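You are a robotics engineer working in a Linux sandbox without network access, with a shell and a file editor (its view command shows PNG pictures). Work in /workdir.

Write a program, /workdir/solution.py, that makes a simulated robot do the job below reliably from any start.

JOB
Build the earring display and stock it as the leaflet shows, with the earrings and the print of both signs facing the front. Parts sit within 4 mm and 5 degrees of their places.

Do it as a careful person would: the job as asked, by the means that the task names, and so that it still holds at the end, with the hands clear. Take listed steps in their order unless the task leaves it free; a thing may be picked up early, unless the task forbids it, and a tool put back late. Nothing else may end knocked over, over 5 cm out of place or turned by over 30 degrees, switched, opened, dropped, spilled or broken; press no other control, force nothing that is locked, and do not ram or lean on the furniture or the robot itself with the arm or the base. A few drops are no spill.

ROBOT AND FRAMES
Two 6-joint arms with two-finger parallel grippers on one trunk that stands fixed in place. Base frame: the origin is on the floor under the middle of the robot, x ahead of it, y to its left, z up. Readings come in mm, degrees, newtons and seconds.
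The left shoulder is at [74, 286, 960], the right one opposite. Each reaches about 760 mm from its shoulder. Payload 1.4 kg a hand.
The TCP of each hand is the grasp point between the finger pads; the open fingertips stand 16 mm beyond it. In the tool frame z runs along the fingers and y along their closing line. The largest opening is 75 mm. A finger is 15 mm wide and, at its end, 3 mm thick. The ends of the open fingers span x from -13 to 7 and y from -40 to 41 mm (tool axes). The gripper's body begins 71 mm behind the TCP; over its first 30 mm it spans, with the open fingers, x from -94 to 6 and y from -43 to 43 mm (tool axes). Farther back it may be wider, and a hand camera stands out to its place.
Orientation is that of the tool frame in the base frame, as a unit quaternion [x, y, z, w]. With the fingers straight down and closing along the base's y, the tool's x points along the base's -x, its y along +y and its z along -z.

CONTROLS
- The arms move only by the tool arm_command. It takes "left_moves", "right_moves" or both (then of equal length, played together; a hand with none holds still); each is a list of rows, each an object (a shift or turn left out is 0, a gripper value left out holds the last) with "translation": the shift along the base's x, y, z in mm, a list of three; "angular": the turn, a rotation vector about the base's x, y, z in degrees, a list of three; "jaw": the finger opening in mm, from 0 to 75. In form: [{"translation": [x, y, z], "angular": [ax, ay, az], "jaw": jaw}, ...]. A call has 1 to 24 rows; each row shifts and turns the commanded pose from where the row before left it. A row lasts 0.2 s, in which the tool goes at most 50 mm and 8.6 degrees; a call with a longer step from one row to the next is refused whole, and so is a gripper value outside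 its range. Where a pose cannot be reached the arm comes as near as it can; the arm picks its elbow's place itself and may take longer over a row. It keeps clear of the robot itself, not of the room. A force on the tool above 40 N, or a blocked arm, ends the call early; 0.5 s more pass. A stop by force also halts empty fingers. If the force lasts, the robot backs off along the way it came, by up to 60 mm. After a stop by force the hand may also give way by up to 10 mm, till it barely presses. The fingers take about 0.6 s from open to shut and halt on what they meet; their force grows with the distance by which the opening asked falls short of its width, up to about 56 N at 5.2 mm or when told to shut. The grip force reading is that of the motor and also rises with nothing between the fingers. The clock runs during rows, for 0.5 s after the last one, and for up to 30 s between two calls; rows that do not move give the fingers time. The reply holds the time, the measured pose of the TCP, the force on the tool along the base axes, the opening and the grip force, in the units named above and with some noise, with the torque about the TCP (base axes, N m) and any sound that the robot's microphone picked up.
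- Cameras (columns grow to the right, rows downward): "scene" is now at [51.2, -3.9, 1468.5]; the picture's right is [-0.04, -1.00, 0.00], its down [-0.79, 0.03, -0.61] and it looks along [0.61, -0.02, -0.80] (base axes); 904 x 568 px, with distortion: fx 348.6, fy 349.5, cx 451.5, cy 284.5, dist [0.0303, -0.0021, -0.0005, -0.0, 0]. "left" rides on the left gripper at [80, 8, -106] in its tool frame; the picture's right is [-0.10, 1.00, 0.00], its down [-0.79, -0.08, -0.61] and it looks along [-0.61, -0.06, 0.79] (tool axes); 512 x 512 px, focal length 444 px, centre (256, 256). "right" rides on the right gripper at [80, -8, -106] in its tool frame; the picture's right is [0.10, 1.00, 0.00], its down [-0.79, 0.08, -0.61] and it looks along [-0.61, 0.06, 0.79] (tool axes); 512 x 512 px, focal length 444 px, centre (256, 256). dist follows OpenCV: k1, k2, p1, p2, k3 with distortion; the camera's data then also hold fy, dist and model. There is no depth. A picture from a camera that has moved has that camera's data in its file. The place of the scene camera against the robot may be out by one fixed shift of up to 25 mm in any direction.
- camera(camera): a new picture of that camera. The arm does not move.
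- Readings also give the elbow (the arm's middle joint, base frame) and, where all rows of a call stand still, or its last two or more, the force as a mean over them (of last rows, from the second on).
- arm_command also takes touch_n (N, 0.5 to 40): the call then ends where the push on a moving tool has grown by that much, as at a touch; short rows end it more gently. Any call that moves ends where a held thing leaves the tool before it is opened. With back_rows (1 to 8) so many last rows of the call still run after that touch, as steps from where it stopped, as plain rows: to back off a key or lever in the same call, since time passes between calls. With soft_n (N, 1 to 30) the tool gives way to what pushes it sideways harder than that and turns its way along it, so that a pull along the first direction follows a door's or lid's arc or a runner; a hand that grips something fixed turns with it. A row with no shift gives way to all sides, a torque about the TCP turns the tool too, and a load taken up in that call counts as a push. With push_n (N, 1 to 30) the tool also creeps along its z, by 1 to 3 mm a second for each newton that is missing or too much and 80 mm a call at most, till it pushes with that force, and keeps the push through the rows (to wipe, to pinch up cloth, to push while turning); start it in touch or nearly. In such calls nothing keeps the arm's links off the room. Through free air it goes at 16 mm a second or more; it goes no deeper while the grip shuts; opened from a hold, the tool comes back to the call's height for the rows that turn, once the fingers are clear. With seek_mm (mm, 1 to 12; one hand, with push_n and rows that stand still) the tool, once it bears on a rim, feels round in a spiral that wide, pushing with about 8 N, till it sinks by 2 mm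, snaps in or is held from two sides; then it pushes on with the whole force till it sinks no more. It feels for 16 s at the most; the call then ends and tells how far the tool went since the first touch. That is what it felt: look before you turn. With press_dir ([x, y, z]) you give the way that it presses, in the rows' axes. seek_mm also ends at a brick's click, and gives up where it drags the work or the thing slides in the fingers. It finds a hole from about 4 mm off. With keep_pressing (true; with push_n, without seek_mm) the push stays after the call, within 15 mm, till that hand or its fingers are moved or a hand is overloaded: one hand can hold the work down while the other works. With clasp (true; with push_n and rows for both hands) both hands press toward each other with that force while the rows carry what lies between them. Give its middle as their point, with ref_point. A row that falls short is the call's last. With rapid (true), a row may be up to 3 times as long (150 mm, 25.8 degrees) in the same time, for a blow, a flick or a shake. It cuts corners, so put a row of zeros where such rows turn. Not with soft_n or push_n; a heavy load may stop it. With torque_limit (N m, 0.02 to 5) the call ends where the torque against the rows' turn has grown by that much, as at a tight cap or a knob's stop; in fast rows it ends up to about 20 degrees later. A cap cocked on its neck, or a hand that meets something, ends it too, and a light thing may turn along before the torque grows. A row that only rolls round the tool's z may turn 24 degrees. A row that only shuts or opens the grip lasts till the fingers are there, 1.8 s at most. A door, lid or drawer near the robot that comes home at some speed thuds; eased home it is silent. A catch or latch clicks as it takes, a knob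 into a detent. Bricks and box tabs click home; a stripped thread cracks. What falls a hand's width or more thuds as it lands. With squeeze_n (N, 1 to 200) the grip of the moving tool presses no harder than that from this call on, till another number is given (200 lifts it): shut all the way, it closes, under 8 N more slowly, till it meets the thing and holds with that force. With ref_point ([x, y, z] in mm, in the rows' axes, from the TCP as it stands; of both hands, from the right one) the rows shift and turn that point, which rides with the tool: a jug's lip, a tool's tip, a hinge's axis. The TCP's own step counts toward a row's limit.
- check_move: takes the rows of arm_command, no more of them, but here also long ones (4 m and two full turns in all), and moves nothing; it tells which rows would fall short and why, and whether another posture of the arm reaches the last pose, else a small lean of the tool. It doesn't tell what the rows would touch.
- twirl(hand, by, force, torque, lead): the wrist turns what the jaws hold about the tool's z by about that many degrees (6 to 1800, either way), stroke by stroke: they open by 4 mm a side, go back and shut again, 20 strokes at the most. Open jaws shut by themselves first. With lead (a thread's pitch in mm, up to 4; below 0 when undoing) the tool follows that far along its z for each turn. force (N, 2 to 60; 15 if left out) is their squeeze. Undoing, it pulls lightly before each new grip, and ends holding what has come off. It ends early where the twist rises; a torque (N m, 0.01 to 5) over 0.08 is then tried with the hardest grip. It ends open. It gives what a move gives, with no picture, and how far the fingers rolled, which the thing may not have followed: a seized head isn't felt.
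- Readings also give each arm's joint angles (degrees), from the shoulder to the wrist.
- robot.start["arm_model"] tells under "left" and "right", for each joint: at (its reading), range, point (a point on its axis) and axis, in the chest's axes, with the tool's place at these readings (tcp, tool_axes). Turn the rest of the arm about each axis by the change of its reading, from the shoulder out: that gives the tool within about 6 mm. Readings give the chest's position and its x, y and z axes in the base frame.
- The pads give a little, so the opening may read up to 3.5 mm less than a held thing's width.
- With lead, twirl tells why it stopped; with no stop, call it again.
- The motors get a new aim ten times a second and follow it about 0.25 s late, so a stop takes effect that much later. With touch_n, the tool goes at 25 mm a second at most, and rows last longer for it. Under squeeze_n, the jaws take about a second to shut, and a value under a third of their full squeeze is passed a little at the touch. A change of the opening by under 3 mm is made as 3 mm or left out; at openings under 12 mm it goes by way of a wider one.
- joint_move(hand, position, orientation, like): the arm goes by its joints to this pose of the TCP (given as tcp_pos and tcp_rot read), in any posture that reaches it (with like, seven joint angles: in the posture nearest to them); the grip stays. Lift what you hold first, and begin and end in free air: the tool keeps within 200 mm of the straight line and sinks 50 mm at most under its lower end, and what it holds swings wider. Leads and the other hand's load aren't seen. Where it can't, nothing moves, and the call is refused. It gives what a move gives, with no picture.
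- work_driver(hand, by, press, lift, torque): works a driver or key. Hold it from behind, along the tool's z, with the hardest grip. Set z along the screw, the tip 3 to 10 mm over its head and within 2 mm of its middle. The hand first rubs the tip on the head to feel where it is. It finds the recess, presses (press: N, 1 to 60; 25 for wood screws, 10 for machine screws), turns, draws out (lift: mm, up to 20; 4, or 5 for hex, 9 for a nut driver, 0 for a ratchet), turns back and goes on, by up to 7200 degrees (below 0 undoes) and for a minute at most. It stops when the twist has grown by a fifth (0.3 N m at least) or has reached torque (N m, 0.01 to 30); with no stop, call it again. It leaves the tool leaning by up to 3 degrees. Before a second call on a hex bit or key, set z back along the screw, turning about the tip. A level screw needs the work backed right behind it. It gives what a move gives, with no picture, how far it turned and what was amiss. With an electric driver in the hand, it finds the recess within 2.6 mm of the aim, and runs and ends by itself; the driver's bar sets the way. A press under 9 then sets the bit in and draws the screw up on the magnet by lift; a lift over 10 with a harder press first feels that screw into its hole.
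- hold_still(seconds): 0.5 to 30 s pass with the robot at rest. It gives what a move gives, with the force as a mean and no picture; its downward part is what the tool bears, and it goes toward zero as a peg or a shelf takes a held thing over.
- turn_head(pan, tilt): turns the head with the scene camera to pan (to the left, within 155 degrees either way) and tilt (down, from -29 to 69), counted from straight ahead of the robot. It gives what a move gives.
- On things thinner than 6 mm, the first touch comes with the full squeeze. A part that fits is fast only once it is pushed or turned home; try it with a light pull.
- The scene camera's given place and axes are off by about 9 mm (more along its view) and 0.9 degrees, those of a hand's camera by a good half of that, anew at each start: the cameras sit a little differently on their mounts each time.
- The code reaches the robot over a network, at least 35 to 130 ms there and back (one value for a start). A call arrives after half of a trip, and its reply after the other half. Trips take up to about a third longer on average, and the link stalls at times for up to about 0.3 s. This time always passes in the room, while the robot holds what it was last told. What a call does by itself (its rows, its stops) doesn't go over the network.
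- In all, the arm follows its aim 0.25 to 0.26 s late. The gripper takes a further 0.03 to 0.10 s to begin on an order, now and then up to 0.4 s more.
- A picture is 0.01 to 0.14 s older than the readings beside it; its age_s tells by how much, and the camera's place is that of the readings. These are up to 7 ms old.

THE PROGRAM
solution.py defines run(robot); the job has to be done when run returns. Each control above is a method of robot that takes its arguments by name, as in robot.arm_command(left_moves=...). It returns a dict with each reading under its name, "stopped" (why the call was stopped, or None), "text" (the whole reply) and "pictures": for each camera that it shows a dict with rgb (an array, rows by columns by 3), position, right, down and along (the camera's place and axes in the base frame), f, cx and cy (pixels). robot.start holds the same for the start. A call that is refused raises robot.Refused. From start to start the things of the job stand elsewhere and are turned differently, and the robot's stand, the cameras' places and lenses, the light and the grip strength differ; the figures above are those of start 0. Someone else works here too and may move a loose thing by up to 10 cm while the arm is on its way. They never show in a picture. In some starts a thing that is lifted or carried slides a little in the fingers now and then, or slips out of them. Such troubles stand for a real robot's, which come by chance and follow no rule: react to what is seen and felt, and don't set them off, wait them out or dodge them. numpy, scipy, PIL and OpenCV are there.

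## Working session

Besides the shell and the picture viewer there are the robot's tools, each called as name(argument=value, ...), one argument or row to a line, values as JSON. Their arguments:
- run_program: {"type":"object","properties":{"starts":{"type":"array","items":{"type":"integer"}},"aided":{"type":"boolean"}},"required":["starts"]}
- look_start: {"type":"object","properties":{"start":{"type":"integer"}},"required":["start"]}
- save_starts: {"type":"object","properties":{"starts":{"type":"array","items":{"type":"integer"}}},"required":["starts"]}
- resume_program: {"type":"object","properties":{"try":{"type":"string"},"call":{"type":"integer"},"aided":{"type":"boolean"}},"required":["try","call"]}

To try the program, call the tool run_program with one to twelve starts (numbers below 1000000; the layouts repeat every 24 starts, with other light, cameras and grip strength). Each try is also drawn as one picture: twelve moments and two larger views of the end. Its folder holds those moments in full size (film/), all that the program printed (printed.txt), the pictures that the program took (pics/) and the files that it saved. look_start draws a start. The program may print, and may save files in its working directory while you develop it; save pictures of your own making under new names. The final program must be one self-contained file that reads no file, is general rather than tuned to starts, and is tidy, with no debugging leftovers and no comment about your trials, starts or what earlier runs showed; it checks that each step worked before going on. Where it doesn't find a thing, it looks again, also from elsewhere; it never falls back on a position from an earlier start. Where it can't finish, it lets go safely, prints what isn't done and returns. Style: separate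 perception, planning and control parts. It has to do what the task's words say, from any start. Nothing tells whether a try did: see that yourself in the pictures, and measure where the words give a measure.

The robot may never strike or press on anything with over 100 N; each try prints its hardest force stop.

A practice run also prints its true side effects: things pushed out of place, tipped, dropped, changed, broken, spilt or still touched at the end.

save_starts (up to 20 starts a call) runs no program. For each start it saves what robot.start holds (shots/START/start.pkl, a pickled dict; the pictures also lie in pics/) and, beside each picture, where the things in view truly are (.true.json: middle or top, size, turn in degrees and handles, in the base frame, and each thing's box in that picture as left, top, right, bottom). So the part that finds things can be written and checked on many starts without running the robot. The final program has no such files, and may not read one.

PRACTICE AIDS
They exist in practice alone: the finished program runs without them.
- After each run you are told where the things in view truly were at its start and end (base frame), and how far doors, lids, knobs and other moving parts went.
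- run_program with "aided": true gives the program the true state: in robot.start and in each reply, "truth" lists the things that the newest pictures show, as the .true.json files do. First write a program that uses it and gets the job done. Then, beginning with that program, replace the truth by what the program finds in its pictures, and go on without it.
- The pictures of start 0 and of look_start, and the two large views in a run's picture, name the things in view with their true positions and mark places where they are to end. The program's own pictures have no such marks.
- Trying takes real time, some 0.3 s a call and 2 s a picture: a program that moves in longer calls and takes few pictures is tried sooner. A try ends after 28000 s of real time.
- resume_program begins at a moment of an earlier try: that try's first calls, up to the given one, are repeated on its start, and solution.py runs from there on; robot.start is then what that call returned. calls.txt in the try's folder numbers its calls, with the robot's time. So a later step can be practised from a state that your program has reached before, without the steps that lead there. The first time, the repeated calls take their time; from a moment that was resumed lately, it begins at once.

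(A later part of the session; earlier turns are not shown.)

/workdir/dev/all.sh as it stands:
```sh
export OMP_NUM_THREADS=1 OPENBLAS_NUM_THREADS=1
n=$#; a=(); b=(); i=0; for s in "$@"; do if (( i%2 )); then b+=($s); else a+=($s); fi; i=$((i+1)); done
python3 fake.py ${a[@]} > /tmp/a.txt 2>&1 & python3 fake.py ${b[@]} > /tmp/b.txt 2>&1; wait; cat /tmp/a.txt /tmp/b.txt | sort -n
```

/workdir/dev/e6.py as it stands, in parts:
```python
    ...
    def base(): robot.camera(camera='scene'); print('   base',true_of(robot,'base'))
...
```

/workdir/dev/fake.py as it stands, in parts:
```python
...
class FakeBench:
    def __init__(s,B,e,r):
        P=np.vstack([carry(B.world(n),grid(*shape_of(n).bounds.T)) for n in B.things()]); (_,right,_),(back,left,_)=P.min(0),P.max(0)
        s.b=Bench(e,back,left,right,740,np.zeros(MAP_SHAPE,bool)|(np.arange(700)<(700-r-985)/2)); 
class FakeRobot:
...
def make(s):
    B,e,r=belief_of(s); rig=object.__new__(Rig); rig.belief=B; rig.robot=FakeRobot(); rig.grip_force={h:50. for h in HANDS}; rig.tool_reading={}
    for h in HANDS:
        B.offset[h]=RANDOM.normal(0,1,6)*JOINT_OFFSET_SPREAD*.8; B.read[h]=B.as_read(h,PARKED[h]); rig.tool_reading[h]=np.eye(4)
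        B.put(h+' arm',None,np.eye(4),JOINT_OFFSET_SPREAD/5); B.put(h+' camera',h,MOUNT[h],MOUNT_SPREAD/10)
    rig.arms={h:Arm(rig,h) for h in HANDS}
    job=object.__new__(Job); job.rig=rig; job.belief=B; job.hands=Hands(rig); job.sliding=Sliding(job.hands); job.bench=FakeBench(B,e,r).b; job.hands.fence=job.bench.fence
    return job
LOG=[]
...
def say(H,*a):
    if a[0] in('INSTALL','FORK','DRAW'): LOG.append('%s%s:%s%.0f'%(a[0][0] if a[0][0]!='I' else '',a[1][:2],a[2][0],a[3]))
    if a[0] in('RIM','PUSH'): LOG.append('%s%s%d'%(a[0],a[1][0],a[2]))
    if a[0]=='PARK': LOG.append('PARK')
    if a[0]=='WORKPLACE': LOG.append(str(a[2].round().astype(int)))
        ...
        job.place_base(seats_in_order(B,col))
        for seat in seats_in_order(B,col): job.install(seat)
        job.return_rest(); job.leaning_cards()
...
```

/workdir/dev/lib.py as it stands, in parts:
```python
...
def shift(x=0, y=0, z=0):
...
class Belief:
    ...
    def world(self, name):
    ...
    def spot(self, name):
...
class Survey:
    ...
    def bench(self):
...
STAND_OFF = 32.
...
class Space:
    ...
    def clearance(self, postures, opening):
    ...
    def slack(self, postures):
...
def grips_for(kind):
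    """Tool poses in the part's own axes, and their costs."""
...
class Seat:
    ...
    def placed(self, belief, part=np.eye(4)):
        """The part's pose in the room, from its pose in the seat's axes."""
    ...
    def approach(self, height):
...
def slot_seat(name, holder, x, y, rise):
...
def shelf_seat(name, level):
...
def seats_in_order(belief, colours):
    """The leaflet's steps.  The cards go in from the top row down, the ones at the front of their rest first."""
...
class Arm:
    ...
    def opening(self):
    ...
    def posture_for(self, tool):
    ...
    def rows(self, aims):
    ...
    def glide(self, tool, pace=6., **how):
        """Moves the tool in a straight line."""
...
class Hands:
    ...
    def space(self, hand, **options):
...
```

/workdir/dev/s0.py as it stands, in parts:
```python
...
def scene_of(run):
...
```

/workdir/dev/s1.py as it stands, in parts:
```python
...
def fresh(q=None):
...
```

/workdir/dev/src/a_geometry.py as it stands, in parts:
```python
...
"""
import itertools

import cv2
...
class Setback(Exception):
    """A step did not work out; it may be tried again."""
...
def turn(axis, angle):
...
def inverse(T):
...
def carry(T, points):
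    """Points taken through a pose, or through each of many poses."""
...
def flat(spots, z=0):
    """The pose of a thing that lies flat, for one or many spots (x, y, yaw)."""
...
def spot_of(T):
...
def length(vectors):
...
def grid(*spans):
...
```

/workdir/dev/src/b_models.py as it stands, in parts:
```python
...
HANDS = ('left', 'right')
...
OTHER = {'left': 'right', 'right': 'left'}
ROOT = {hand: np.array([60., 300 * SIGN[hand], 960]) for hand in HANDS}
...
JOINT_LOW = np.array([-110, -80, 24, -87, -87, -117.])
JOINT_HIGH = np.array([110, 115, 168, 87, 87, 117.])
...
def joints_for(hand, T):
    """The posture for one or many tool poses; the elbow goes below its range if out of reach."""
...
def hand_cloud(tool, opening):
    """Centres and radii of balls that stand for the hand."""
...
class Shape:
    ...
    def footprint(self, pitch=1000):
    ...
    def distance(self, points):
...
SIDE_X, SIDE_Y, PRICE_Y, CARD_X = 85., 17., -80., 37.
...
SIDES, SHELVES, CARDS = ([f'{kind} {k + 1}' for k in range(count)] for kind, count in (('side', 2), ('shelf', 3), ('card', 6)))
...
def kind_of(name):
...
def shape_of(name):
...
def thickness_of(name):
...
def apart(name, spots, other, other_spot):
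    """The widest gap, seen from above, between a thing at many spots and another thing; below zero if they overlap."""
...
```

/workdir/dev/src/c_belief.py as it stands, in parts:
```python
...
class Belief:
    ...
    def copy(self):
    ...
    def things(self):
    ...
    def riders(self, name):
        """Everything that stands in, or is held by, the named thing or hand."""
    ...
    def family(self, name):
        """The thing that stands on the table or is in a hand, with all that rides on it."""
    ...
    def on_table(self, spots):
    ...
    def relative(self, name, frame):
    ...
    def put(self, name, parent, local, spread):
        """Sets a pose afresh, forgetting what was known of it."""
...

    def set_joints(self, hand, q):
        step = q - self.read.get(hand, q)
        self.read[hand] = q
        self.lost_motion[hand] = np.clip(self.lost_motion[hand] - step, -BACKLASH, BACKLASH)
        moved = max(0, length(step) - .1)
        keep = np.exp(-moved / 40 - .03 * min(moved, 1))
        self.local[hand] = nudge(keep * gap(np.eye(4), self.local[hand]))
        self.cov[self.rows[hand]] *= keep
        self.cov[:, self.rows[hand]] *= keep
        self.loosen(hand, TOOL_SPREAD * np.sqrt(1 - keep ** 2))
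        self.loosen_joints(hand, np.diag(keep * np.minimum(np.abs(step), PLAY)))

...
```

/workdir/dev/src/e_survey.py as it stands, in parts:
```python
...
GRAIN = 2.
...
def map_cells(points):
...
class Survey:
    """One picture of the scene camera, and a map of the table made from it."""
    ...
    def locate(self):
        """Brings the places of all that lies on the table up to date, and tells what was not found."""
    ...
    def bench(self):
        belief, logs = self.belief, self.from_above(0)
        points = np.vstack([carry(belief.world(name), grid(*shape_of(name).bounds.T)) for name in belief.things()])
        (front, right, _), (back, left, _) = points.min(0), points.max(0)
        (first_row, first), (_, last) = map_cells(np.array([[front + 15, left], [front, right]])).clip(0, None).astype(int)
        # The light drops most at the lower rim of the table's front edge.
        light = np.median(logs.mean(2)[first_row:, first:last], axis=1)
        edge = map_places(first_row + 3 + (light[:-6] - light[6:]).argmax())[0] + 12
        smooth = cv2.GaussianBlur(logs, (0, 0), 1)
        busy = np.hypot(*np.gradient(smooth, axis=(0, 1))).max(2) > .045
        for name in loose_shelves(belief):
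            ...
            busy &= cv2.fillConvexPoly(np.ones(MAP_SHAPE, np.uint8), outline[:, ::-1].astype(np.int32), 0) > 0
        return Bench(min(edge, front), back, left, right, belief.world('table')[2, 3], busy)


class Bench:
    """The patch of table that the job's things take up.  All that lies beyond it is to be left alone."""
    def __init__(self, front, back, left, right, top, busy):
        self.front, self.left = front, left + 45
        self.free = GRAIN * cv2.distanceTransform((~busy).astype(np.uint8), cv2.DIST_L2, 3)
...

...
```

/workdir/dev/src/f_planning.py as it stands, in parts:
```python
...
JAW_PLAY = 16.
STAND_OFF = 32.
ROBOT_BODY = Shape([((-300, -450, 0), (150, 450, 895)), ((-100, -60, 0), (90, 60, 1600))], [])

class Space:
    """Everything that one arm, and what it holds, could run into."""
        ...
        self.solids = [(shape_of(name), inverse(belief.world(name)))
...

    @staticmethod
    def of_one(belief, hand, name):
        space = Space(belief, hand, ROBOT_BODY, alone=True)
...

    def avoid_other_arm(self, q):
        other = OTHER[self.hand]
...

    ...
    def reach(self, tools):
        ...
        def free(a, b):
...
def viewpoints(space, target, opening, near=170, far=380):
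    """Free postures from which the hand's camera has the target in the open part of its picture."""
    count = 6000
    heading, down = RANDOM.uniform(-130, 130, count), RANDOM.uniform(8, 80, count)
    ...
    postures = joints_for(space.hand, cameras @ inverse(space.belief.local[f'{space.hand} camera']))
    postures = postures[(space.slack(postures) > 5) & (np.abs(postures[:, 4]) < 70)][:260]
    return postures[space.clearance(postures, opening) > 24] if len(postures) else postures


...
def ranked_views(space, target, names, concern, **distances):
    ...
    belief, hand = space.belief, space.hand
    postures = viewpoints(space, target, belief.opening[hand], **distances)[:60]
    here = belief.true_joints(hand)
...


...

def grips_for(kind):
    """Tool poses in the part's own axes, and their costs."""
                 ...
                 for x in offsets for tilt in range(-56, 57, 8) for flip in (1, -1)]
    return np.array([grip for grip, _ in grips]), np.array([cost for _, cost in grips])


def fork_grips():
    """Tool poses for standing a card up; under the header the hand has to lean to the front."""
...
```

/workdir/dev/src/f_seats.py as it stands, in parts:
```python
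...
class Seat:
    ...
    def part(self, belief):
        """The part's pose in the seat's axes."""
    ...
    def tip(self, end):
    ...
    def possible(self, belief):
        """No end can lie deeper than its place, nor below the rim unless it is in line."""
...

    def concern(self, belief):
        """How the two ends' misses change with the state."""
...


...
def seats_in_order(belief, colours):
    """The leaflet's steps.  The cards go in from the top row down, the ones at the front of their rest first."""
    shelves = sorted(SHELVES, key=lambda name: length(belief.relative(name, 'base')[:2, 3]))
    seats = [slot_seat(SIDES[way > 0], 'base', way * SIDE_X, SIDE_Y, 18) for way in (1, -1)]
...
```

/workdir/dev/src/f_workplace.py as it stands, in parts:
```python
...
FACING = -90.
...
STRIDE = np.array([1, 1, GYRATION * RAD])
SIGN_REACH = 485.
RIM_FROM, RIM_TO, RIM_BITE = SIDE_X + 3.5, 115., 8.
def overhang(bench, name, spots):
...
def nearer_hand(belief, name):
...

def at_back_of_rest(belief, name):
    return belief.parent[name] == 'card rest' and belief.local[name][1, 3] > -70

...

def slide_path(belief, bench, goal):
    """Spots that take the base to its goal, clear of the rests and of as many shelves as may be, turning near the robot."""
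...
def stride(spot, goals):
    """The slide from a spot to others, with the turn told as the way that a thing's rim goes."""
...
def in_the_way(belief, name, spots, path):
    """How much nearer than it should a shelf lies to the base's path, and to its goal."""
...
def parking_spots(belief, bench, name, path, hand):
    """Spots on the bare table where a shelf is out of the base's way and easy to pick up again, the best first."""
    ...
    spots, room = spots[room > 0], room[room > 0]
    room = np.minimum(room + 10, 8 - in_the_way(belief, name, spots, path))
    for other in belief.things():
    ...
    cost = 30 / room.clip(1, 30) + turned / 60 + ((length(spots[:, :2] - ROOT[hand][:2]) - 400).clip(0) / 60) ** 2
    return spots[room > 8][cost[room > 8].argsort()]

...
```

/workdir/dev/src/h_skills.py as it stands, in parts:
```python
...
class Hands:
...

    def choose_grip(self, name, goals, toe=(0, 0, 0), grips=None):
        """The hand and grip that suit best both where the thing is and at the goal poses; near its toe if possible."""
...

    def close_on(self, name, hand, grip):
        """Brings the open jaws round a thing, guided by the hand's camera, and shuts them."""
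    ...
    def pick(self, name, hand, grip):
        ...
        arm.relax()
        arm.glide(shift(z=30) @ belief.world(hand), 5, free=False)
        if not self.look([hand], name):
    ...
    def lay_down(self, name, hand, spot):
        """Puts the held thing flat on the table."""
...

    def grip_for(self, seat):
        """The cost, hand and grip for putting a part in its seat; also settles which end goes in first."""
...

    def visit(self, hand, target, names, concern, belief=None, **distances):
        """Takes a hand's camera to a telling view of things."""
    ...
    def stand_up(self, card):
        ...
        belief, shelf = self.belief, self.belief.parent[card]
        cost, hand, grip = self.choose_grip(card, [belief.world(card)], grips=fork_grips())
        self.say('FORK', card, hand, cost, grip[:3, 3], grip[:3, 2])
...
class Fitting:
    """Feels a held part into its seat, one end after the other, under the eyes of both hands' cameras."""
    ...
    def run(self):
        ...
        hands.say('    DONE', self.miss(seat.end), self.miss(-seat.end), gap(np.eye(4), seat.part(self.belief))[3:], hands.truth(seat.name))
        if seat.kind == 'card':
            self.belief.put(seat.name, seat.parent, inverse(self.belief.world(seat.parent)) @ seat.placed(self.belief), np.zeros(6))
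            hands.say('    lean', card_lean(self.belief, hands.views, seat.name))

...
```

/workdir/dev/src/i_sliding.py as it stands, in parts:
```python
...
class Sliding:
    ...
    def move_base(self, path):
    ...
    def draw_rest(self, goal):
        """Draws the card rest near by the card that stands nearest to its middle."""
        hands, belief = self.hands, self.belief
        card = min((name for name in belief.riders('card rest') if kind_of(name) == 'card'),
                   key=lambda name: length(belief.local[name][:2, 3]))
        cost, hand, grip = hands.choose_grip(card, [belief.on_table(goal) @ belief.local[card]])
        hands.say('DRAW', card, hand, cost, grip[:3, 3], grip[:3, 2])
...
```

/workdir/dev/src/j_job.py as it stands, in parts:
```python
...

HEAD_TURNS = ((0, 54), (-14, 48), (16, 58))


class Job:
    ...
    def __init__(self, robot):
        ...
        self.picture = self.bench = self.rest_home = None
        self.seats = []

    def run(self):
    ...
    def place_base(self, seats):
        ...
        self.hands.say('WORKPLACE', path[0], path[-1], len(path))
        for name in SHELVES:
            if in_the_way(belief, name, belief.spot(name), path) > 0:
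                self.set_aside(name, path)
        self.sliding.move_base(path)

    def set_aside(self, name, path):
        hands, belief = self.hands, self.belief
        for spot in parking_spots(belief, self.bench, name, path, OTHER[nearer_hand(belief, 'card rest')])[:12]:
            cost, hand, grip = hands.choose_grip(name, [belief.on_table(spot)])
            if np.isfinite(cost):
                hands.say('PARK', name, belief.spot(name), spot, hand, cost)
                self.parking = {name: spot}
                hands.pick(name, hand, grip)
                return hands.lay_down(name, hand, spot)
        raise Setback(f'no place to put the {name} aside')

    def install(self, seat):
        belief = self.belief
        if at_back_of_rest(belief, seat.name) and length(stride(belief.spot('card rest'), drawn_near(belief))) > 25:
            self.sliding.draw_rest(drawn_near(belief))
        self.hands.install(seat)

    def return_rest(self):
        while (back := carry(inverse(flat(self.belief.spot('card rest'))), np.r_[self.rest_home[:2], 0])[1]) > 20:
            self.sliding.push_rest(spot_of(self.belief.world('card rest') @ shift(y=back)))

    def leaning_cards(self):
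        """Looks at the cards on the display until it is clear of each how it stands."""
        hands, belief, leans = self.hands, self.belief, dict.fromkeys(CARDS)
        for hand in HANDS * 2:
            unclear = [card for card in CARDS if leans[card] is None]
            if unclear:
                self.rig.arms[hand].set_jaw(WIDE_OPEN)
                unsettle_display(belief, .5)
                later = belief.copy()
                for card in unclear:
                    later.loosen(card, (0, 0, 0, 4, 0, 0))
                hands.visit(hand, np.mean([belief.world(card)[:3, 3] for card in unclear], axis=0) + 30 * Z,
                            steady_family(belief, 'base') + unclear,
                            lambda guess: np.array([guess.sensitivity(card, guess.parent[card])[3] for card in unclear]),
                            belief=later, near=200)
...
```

```bash
cd /workdir/dev; cat > dg.py <<'E'
import sys; args=sys.argv[1:]; sys.argv=sys.argv[:1]
from fake import *
def load(s):
    job=make(s); d,bench=pickle.load(open('/tmp/fail%d.pkl'%s,'rb')); job.belief.__dict__=d; job.bench=bench; job.hands.fence=bench.fence; return job
def why(job,seat,hand):
    H,B=job.hands,job.belief; poses,costs=grips_for(seat.kind); th=thickness_of(seat.name); here=B.world(seat.name); back=shift(z=-STAND_OFF); arm=H.arms[hand]
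    for seat.end in (-1,1):
        goals=[seat.placed(B,p) for p in (seat.approach(25),seat.approach(-4),np.eye(4))]
        stages=[(here@poses,16),(here@poses@back,16),(shift(z=35)@here@poses,0),*[(g@poses,0) for g in goals],(goals[-1]@poses@back,16)]
        sp=H.space(hand,alone=True,ignore=[seat.name]); Q=[arm.posture_for(t) for t,_ in stages]; SL=np.array([sp.slack(q) for q in Q]); CL=np.array([sp.clearance(q,th+p) for q,(_,p) in zip(Q,stages)])
        m=np.minimum(SL.min(0)-2,CL.min(0)-3.5)
        for k in np.argsort(-m)[:2]:
            J=[ 'hsepyr'[np.minimum(q[k]-JOINT_LOW,JOINT_HIGH-q[k]).argmin()] for q in Q]
            print('  end',seat.end,'x%d tilt%d flip%d'%(poses[k,0,3],np.degrees(np.arcsin(poses[k,0,2])),poses[k,1,1]),'slack',' '.join('%d%s'%a for a in zip(SL[:,k],J)),'clear',CL[:,k].round().astype(int))
if __name__=='__main__':
  for a in args:
    s,n=a.split(':'); job=load(int(s)); B=job.belief; print(a,B.spot('base'),B.spot(n) if n!='header' else '',B.offset['left'],B.offset['right'])
    col=dict(zip(CARDS,'teal white pink teal pink white'.split()))
    seat=shelf_seat(n,2) if 'shelf' in n else [t for t in seats_in_order(B,col) if t.name==n][0]
    if 'card' in n:
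        mid=sorted(SHELVES,key=lambda k:B.world(k)[2,3])[1]; seat=slot_seat(n,mid,-CARD_X,0,11)
    why(job,seat,'left' if 'shelf' in n else 'right')
E
python3 dg.py '2:shelf 2' '6:shelf 3' '15:shelf 3' '8:card 6' '16:card 6' '0:header'
```

```text
2:shelf 2 [445.  35. -93.] [648. 431. 160.] [-1.79 -0.65 -1.33  0.29  0.44 -0.7 ] [-1.62 -0.92 -0.17  0.9  -2.26 -3.08]
  end -1 x0 tilt0 flip1 slack -27r -27r -27r -26e -21e -18e -23e clear [ 4 29 36 25 17  1  8]
  end -1 x47 tilt-8 flip-1 slack -25e -25e -27e -25e -20e -17e -23e clear [ 3 32 34 18 20 25 32]
  end 1 x-30 tilt0 flip1 slack -34e -36e -36e -33e -28e -11e -16e clear [ 2 29 32 32 24 22 29]
  end 1 x-42 tilt-8 flip1 slack -28r -28r -28r -36e -32e -15e -20e clear [ 4 33 35 32 11 23 25]
6:shelf 3 [400. -55. -90.] [510. 335. -75.] [-0.15 -0.56  0.15 -0.94 -2.08  2.12] [ 1.19  0.11  2.71  3.96 -1.47  1.06]
  end -1 x-49 tilt16 flip1 slack 33r 31r 33r 9p 17p 18p 12p clear [-9 22 26  5 -1  8  3]
  end -1 x-34 tilt16 flip1 slack 35r 33r 35r 5p 14p 16p 9p clear [-9 22 26 18 11 23 17]
  end 1 x23 tilt24 flip-1 slack 25r 26r 25r -13r -13r -12r -11r clear [  1  -2  10   2  -5  -7 -12]
  end 1 x10 tilt16 flip-1 slack 24r 25r 24r -12e -12r -11r -10r clear [ -2  -3   5  -1  -3 -13  -9]
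15:shelf 3 [385. -25. -93.] [540. 320.  -0.] [-0.63  0.1   0.23 -1.63  0.19 -1.82] [ 0.29 -1.41  0.97 -3.49 -1.52  0.52]
  end -1 x23 tilt24 flip1 slack 57e 61e 55e 15p 22p 25p 20p clear [-1  4 13 14  6  1 15]
  end -1 x10 tilt16 flip1 slack 48e 47p 44p 2p 12p 15p 8p clear [-1  6 14 28 11  2 21]
  end 1 x20 tilt39 flip1 slack 62e 57e 63e 21p 28p 47p 42p clear [-1 -1 10  6  4 11 25]
  end 1 x7 tilt32 flip1 slack 68e 64e 69e 8p 16p 37p 32p clear [-1  2 11 21  8 14 30]
8:card 6 [430.  50. -90.] [ 395.33 -319.    -90.  ] [ 0.44 -0.11  2.29  0.01 -2.69 -1.79] [-0.46  0.25 -1.03  2.3   1.19  1.97]
  end -1 x-3 tilt-16 flip1 slack 46p 39p 39p -13r -13r -10r -10r clear [ -2 -13  -2  37  21   4  16]
  end -1 x10 tilt-8 flip1 slack 45r 41p 40p -19e -14e -10r -10r clear [ 7  1  7 29 18 11 22]
  end 1 x10 tilt-8 flip1 slack 45r 41p 40p -8r -8r -10r -10r clear [ 7  1  7 19  7 11 22]
  end 1 x2 tilt-8 flip1 slack 43r 41p 41p -9r -9r -11r -11r clear [16 11 16 22  6 14 22]
16:card 6 [415.  50. -90.] [ 397.67 -323.    -90.  ] [ 0.02 -0.78 -0.4   3.93  3.43 -3.6 ] [-0.91 -0.21 -0.75 -0.57  1.95 -2.33]
  end -1 x-3 tilt-16 flip1 slack 42p 36p 36p -18r -18r -16r -15r clear [ -3 -13  -3  33  21   4  16]
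  end -1 x10 tilt-8 flip1 slack 41r 37p 37p -19p -19r -16r -15r clear [ 6  1  6 35 23 11 22]
  end 1 x4 tilt-16 flip-1 slack 23r 22r 23r 22e 29p -10e -12e clear [ 2 -7  2 32 21 19 27]
  end 1 x-3 tilt-16 flip-1 slack 25r 23r 25r 19e 27e -12e -15e clear [10  1 10 33 21 22 29]
0:header [430. -70. -87.]  [-0.47 -0.09  0.88  2.63 -1.81  2.79] [ 0.97  0.56  0.3  -0.55  2.1   3.61]
  end -1 x-50 tilt-39 flip1 slack 8p -2p 3p 6p 11r 11r 11r clear [ 7 31 42 45 32 24 31]
  end -1 x-32 tilt-32 flip1 slack 11p 2p 6p -10e 5p 9p 0p clear [10 37 45 45 45 22 45]
  end 1 x-52 tilt-32 flip1 slack 15p 8p 10p 6p 11r 9r 0p clear [10 37 45 45 43 22 45]
  end 1 x-32 tilt-32 flip1 slack 11p 2p 6p 6p 14r 9p 0p clear [10 37 45 45 33 22 45]
```

```bash
cd /workdir/dev; python3 - <<'E'
# ---- planning: grips
p='src/f_planning.py'; s=open(p).read()
s=s.replace('''    postures = postures[(space.slack(postures) > 5) & (np.abs(postures[:, 4]) < 70)][:260]
    return postures[space.clearance(postures, opening) > 24] if len(postures) else postures
''','''    postures, free = postures[(space.slack(postures) > 5) & (np.abs(postures[:, 4]) < 70)], []
    for first in range(0, len(postures), 150):
        if len(free) < 60:
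            free += list(postures[first:first + 150][space.clearance(postures[first:first + 150], opening) > 24])
    return free[:60]
''').replace("count = 6000","count = 12000").replace("belief.opening[hand], **distances)[:60]","belief.opening[hand], **distances)")
s+='''

def fetching(belief, name, grips):
    """The tool poses on the way of picking a thing up, each with the play of the jaws there."""
    tools = belief.world(name) @ grips
    return [(tools, JAW_PLAY), (tools @ shift(z=-STAND_OFF), JAW_PLAY), (shift(z=LIFT) @ tools, 0)]


def delivering(goals, grips):
    tools = goals[..., None, :, :] @ grips
    return [(some, 0) for some in tools[:-1]] + [(tools[-1], JAW_PLAY), (tools[-1] @ shift(z=-STAND_OFF), JAW_PLAY)]


def awkwardness(space, name, stages, costs):
    """Adds to the grips' costs how near they come to the joints' limits and to things; infinite if too near."""
    costs = costs.copy()
    postures = [joints_for(space.hand, tools) for tools, _ in stages]
    for slack in map(space.slack, postures):
        costs += np.where(slack > 2, 2 / slack.clip(2), np.inf)
    for some, (_, play) in zip(postures, stages):
        able = np.isfinite(costs)
        if able.any():
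            room = space.clearance(some[able], thickness_of(name) + play)
            costs[able] += np.where(room > 3.5, 3 / room.clip(3.5), np.inf)
    return costs


def choose_grip(belief, fence, name, goals, toe=(0, 0, 0), grips=None):
    """The cost, hand and grip that suit best both where a thing is and at the goals; near its toe if possible."""
    poses, costs = grips or grips_for(kind_of(name))
    costs = costs + length(poses[:, :2, 3] - toe[:2]) / 70
    stages = fetching(belief, name, poses) + delivering(np.array(goals), poses)
    choices = []
    for hand in HANDS:
        total = awkwardness(Space(belief, hand, fence, ignore=[name], alone=True), name, stages, costs)
        choices.append((total.min(), hand, poses[total.argmin()]))
    return min(choices, key=lambda choice: choice[0])
'''
s=s.replace("STAND_OFF = 32.\n","STAND_OFF, LIFT = 32., 30.\n")
a=s.index("    @staticmethod\n    def of_one"); b=s.index("    def avoid_other_arm")
s=s[:a]+s[b:]
s=s.replace('''    return np.array([grip for grip, _ in grips]), np.array([cost for _, cost in grips])
''','''    poses, costs = (np.array(column) for column in zip(*grips))
    points, radii = hand_cloud(np.array([poses, poses @ shift(z=-STAND_OFF)]), thickness_of(kind) + JAW_PLAY)
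    room = (shape.distance(points.reshape(-1, 3)).reshape(points.shape[:-1]) - radii).min((0, 2))
    return poses[room > 3.5], (costs + 3 / room.clip(3.5))[room > 3.5]
''')
s=s.replace("def grips_for(kind):","@functools.cache\ndef grips_for(kind):")
open(p,'w').write(s)
p='src/a_geometry.py'; s=open(p).read(); s=s.replace("import itertools\n","import functools\nimport itertools\n"); open(p,'w').write(s)

p='src/f_seats.py'; s=open(p).read()
s=s.replace('''    def concern(self, belief):''','''    def goals(self, belief):
        return np.array([self.placed(belief, part) for part in (self.approach(25), self.approach(-4), np.eye(4))])

    def best_grip(self, belief, fence):
        """The cost, hand and grip for putting the part in; also settles which end goes in first."""
        choices = []
        for self.end in (-1, 1):
            toe = carry(self.axes, self.tip(self.end))
            choices.append((*choose_grip(belief, fence, self.name, self.goals(belief), toe), self.end))
        *choice, self.end = min(choices, key=lambda choice: choice[0])
        return choice

    def concern(self, belief):''')
s=s.replace("key=lambda name: length(belief.relative(name, 'base')[:2, 3]))","key=lambda name: -belief.spot(name)[0])")
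s=s.replace('''    """The leaflet's steps.  The cards go in from the top row down, the ones at the front of their rest first."""''','''    """The leaflet's steps.  The farthest shelf gets the easiest seat, and the cards go in from the top row down."""''')
open(p,'w').write(s)

p='src/c_belief.py'; s=open(p).read()
s=s.replace('''    def set_joints(self''','''    def moved(self, name, spot):
        """The belief as it would be with a thing lying elsewhere."""
        twin = self.copy()
        twin.parent[name], twin.local[name] = 'table', flat(spot)
        return twin

    def swap_ends(self, name):
        """Calls the other end of a symmetrical thing its right one."""
        signs = np.ones(len(self.cov))
        signs[self.rows[name]] = -1, -1, 1, -1, -1, 1
        self.local[name], self.cov = self.local[name] @ turn(Z, 180), self.cov * np.outer(signs, signs)

    def set_joints(self''')
open(p,'w').write(s)

p='src/f_workplace.py'; s=open(p).read()
a=s.index("def at_back_of_rest"); b=s.index("def slide_path")
s=s[:a]+'''def handle_of_rest(belief):
    """The card by which the card rest is drawn near: the one nearest to its middle."""
    cards = [name for name in CARDS if belief.parent[name] == 'card rest']
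    return min(cards, key=lambda name: length(belief.local[name][:2, 3]), default=None)


def drawn_spots(belief):
    return np.array([spot_of(belief.world('card rest') @ shift(y=-pull)) for pull in range(0, 166, 15)])


def choose_drawn_spot(belief, bench, seat):
    """How far to draw the card rest toward the robot for a part at its back to go into its seat."""
    spots = drawn_spots(belief)
    cost = np.arange(len(spots)) / 8 + ((overhang(bench, 'card rest', spots) - 45).clip(0) / 22) ** 2
    cost += (20 - apart('card rest', spots, 'base', belief.spot('base'))).clip(0) ** 2 / 8
    cost += [min(seat.best_grip(belief.moved('card rest', spot), bench.fence)[0], 40 + off)
             for spot, off in zip(spots, length(spots - likely_drawn_spot(belief)) / 10)]
    return spots[cost.argmin()]


def likely_drawn_spot(belief):
    spots, root = drawn_spots(belief), ROOT[nearer_hand(belief, 'card rest')]
    headers = (flat(spots) @ belief.local['header'])[:, :2, 3]
    return spots[np.abs(length(headers - root[:2]) - SIGN_REACH).argmin()]


def choose_workplace(belief, bench, seats):
    """The spot for the base at which every seat is well within the reach of the hand that fetches its part."""
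    near = likely_drawn_spot(belief)
    spots = grid(np.arange(355, 481, 15), np.arange(-160, 161, 15), FACING + np.arange(-12, 13, 3))
    gaps = np.min([apart('base', spots, 'card rest', belief.spot('card rest')), apart('base', spots, 'card rest', near),
                   apart('base', spots, 'side rest', belief.spot('side rest')) - 25], axis=0)
    over = overhang(bench, 'base', spots)
    able = (gaps > 18) & (gaps < 130) & (over < 65)
    if not able.any():
        raise Setback('the table has no room for the base within reach')
    spots, cost = spots[able], ((over + 8).clip(0) / 16)[able] ** 1.5 + ((30 - gaps).clip(0) / 6)[able] ** 2
    plan, stocker = belief.moved('base', spots[cost.argmin()]), nearer_hand(belief, 'card rest')
    for seat in seats:
        if seat.name == handle_of_rest(belief):
            plan = plan.moved('card rest', near)
        hand = stocker if plan.parent[seat.name] == 'card rest' else OTHER[stocker]
        cost = cost + seat_costs(plan, bench.fence, hand, seat, spots)
        plan.put(seat.name, seat.parent, inverse(plan.world(seat.parent)) @ seat.placed(plan), np.zeros(6))
    return spots[cost.argmin()]


def seat_costs(belief, fence, hand, seat, spots):
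    """How awkward it is for a hand to fill a seat, for each of many spots of the base."""
    def space_of(name):
        return Space(belief, hand, fence, ignore={seat.name, *belief.things()} - set(belief.family(name)) | {seat.name}, alone=True)

    grips, costs = grips_for(seat.kind)
    if seat.kind != 'shelf':
        costs = awkwardness(space_of(seat.name), seat.name, fetching(belief, seat.name, grips), costs / 3)
    display, best = space_of('base'), np.full(len(spots), 9. if seat.kind in ('shelf', 'card') else 60.)
    for seat.end in (-1, 1):
        stages = delivering(seat.goals(belief), grips)
        room = np.min([display.room(*hand_cloud(tools, thickness_of(seat.name) + play)) for tools, play in stages], axis=0)
        able = np.flatnonzero(np.isfinite(costs) & (room > 4))
        tools = inverse(belief.world('base')) @ np.array([tools[able] for tools, _ in stages])
        slack = display.reach(belief.on_table(spots)[:, None, None] @ tools).min(1)
        best = np.minimum(best, (costs[able] + 40 / (slack - 1).clip(2) + (3 - slack).clip(0)).min(1, initial=99))
    return best


'''+s[b:]
s=s.replace("SIGN_REACH = 485.","SIGN_REACH = 480.")
s=s.replace("spots[room > 8][cost[room > 8].argsort()]","spots[room > 12][cost[room > 12].argsort()]").replace("np.minimum(room + 10, 8 - in_the_way","np.minimum(room + 12, 12 - in_the_way")
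open(p,'w').write(s)

p='src/h_skills.py'; s=open(p).read()
a=s.index("    def choose_grip(self"); b=s.index("    def close_on(self")
s=s[:a]+s[b:]
a=s.index("    def grip_for(self"); b=s.index("    def visit(self")
s=s[:a]+s[b:]
s=s.replace("self.choose_grip(card, [belief.world(card)], grips=fork_grips())","choose_grip(belief, self.fence, card, [belief.world(card)], grips=fork_grips())")
s=s.replace("arm.glide(shift(z=30) @ belief.world(hand), 5, free=False)","arm.glide(shift(z=LIFT) @ belief.world(hand), 5, free=False)")
s=s.replace('''        if seat.kind == 'card':
            self.belief.put(seat.name, seat.parent, inverse(self.belief.world(seat.parent)) @ seat.placed(self.belief), np.zeros(6))
''','''        if seat.kind == 'card':
            self.belief.put(seat.name, seat.parent, inverse(self.belief.world(seat.parent)) @ seat.placed(self.belief), np.zeros(6))
''')
open(p,'w').write(s)

p='src/i_sliding.py'; s=open(p).read()
s=s.replace('''        card = min((name for name in belief.riders('card rest') if kind_of(name) == 'card'),
                   key=lambda name: length(belief.local[name][:2, 3]))
        cost, hand, grip = hands.choose_grip(card, [belief.on_table(goal) @ belief.local[card]])''','''        card = handle_of_rest(belief)
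        cost, hand, grip = choose_grip(belief, hands.fence, card, [belief.on_table(goal) @ belief.local[card]])''')
s=s.replace('''"""Draws the card rest near by the card that stands nearest to its middle."""''','''"""Draws the card rest near by one of its cards."""''')
open(p,'w').write(s)

p='src/j_job.py'; s=open(p).read()
a=s.index("        for name in SHELVES:\n            if in_the_way"); b=s.index("    def return_rest")
s=s[:a]+'''        for name in SHELVES:
            if in_the_way(belief, name, belief.spot(name), path) > 0:
                self.set_aside(name, path)
        self.sliding.move_base(path)

    def set_aside(self, name, path, suits=lambda belief: True):
        """Lays a shelf down elsewhere."""
        hands, belief = self.hands, self.belief
        for spot in parking_spots(belief, self.bench, name, path, OTHER[nearer_hand(belief, 'card rest')])[:120:4]:
            for spot in (spot, spot + (0, 0, 180)):
                cost, hand, grip = choose_grip(belief, hands.fence, name, [belief.on_table(spot)])
                if np.isfinite(cost) and suits(belief.moved(name, spot)):
                    hands.say('PARK', name, belief.spot(name), spot, hand, cost)
                    self.parking = {name: spot}
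                    hands.pick(name, hand, grip)
                    return hands.lay_down(name, hand, spot)
        raise Setback(f'no place to put the {name} aside')

    def grip_cost(self, belief, seat):
        """The cost of the best grip for a seat; a shelf is taken to lie whichever way round suits better."""
        cost = seat.best_grip(belief, self.bench.fence)[0]
        if seat.kind == 'shelf':
            belief.swap_ends(seat.name)
            other = seat.best_grip(belief, self.bench.fence)[0]
            if other < cost:
                return other
            belief.swap_ends(seat.name)
        return cost

    def install(self, seat):
        """Fetches a part, unless it is in a hand already, and puts it in its seat."""
        hands, belief = self.hands, self.belief
        if belief.parent[seat.name] not in HANDS:
            self.bring_within_reach(seat)
            cost, hand, grip = seat.best_grip(belief, hands.fence)
            if not np.isfinite(cost):
                raise Setback(f'no grip on the {seat.name} is in reach')
            hands.say('INSTALL', seat.name, hand, cost, seat.end, grip[:3, 3], grip[:3, 2])
            hands.pick(seat.name, hand, grip)
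        Fitting(hands, belief.parent[seat.name], seat).run()

    def bring_within_reach(self, seat):
        """Where no one grip suits both a part's place and its seat, the part is moved on the way."""
        belief = self.belief
        awkward = self.grip_cost(belief, seat) > AWKWARD
        if belief.parent[seat.name] == 'card rest' and not self.drawn and (awkward or seat.name == handle_of_rest(belief)):
            spot = choose_drawn_spot(belief, self.bench, self.seats[-1])
            if length(stride(belief.spot('card rest'), spot)) > 10:
                self.sliding.draw_rest(spot)
            self.drawn, awkward = True, self.grip_cost(belief, seat) > AWKWARD
        if awkward and seat.kind == 'shelf':
            self.set_aside(seat.name, belief.spot('base')[None], lambda later: self.grip_cost(later, seat) < AWKWARD)
            self.grip_cost(belief, seat)
        elif awkward and seat.kind == 'card' and seat is not self.seats[-4] and belief.parent[seat.name] == 'card rest':
            self.hands.say('STAGE')
            self.install(slot_seat(seat.name, self.seats[-4].parent, CARD_X, 0, 11))

'''+s[b:]
s=s.replace("HEAD_TURNS = ((0, 54), (-14, 48), (16, 58))\n","HEAD_TURNS = ((0, 54), (-14, 48), (16, 58))\nAWKWARD = 12.\n").replace("        self.seats = []\n","        self.seats, self.drawn = [], False\n")
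open(p,'w').write(s)

p='src/e_survey.py'; s=open(p).read()
s=s.replace('''        return Bench(min(edge, front), back,''','''        (far_row, beside), (near_row, _) = map_cells(np.array([[back - 30, left + 25], [edge + 15, 0]])).clip(0, None).astype(int)
        left += 25 + GRAIN * np.argmax(np.r_[busy[far_row:near_row, beside::-1].sum(0) > 3, True])
        return Bench(min(edge, front), back,''').replace("self.front, self.left = front, left + 45","self.front, self.left = front, left")
open(p,'w').write(s)
s=open('fake.py').read()
s=s.replace("Bench(e,back,left,right","Bench(e,back,max(left+25,r+965),right").replace("job.hands.fence=job.bench.fence","job.hands.fence=job.bench.fence; job.drawn=False")
s=s.replace("        for seat in seats_in_order(B,col): job.install(seat)","        job.seats=seats_in_order(B,col)\n        for seat in job.seats: job.install(seat)")
s=s.replace("    if a[0]=='PARK': LOG.append('PARK')","    if a[0] in('PARK','STAGE'): LOG.append(a[0])")
open('fake.py','w').write(s)
E
python3 build.py; python3 s1.py 021_start2 020_start37 | cut -c1-60; python3 - <<'E'
import sys; sys.path.insert(0,'/workdir/dev')
from s1 import *
for run in ('021_start2','020_start37','020_start13'):
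    p,T=scene_of(run); B=fresh(); S=Survey(B,p); S.locate(); b=S.bench(); print(run,b.front,b.left,max(carry(B.world(n),shape_of(n).footprint())[:,1].max() for n in B.things()))
E
bash all.sh $(seq 0 11)
```

```text
021_start2 [] [0.74 0.71 0.75 0.76 0.74 0.74]  card rest:? s
    386.0 twptpw [np.True_, np.True_, np.True_, np.True_, np
020_start37 [] [0.76 0.73 0.77 0.76 0.74 0.7 ]  card rest:? 
    270.0 twptpw [np.True_, np.True_, np.True_, np.True_, np
021_start2 386.0 558.8485406431736 497.84852095595915
020_start37 270.0 391.69215284657486 316.69215284657486
020_start13 274.0 391.22576431971834 316.22576431971834
0 [430 -70 -93] PARK RIMr31 si:l5 si:l3 sh:l4 sh:l5 sh:l7 ca:r4 ca:r4 ca:r3 ca:r4 ca:r3 Dca:r1 ca:r2 pr:r2 he:r8 PUSHr13 Fca:r3 Fca:r3 Fca:r2 Fca:r1 Fca:r1 Fca:r2 t63
1 [430 -25 -96] FAIL no place to put the shelf 3 aside t7
2 [430  35 -93] PARK RIMl42 RIMr21 RIMl16 si:l3 si:l3 sh:l5 sh:l4 sh:l5 ca:r4 ca:r5 ca:r3 Dca:r1 STAGE ca:r2 ca:l3 ca:r3 ca:r3 pr:r2 he:r6 PUSHr9 Fca:l3 Fca:l3 Fca:r2 Fca:l2 Fca:l1 Fca:l2 t73
3 [430 -55 270] PARK PARK RIMl38 RIMl43 RIMl2 si:l3 si:l2 sh:l4 sh:l4 sh:l6 ca:r4 ca:r4 ca:r2 ca:r3 ca:r3 Dca:r1 ca:r2 pr:r2 he:r7 PUSHr13 Fca:r3 Fca:r3 Fca:r2 Fca:r1 Fca:r1 Fca:r2 t62
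4 [385 -40 -99] PARK RIMl24 si:l2 si:l2 sh:l4 sh:l4 sh:l5 ca:r3 ca:r3 ca:r3 ca:r4 ca:r2 Dca:r1 ca:r2 pr:r2 he:r7 PUSHr18 Fca:l3 Fca:r3 Fca:r2 Fca:r1 Fca:l1 Fca:l2 t57
5 [400  50 270] PARK PARK RIMl59 si:l2 si:l2 sh:l4 sh:l4 sh:l4 ca:r4 ca:r4 ca:r3 ca:r5 ca:r3 Dca:r1 ca:r3 pr:r2 he:r6 PUSHr11 Fca:l3 Fca:l3 Fca:l2 Fca:l1 Fca:l1 Fca:l2 t64
6 [400 -55 -90] PARK RIMl25 si:l3 si:l2 sh:l4 sh:l4 sh:l5 ca:r3 ca:r3 ca:r2 ca:r3 ca:r3 Dca:r1 ca:r2 pr:r2 he:r6 PUSHr17 Fca:r3 Fca:r3 Fca:r1 Fca:r1 Fca:r1 Fca:r2 t60
7 [400 -55 -90] PARK PARK RIMr46 si:l3 si:l2 sh:l4 sh:l4 sh:l5 ca:r3 ca:r3 ca:r3 ca:r3 ca:r3 Dca:r1 ca:r2 pr:r2 he:r5 FAIL no hold on the card rest is in reach t58
8 [430  50 -93] PARK PARK RIMl27 si:l3 si:l4 sh:l4 sh:l4 sh:l5 ca:r6 ca:r5 Dca:r1 STAGE ca:r2 ca:l3 STAGE ca:r3 ca:l3 ca:r3 ca:r3 pr:r2 he:r6 PUSHr15 Fca:l3 Fca:l3 Fca:l2 Fca:l1 Fca:l1 Fca:l2 t70
9 [430  35 -96] PARK RIMl25 si:l2 si:l2 sh:l4 sh:l4 sh:l5 ca:r4 ca:r5 ca:r3 Dca:r1 STAGE ca:r2 ca:l3 ca:r3 ca:r3 pr:r2 he:r6 PUSHr15 Fca:l3 Fca:r3 Fca:r2 Fca:l2 Fca:l1 Fca:l2 t57
10 [400  80 -90] PARK RIMl21 si:l2 si:l2 sh:l4 sh:l4 sh:l4 ca:r5 ca:r5 Dca:r1 ca:l6 STAGE ca:r3 ca:l2 ca:r3 ca:r3 pr:r2 he:r6 PUSHr11 Fca:l3 Fca:l3 Fca:l2 Fca:l1 Fca:l1 Fca:l1 t62
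11 [400 -40 -93] PARK RIMl29 si:l3 si:l3 sh:l4 sh:l4 sh:l5 ca:r3 ca:r4 ca:r3 ca:r3 ca:r2 Dca:r1 ca:r2 pr:r2 he:r6 FAIL no hold on the card rest is in reach t58
```

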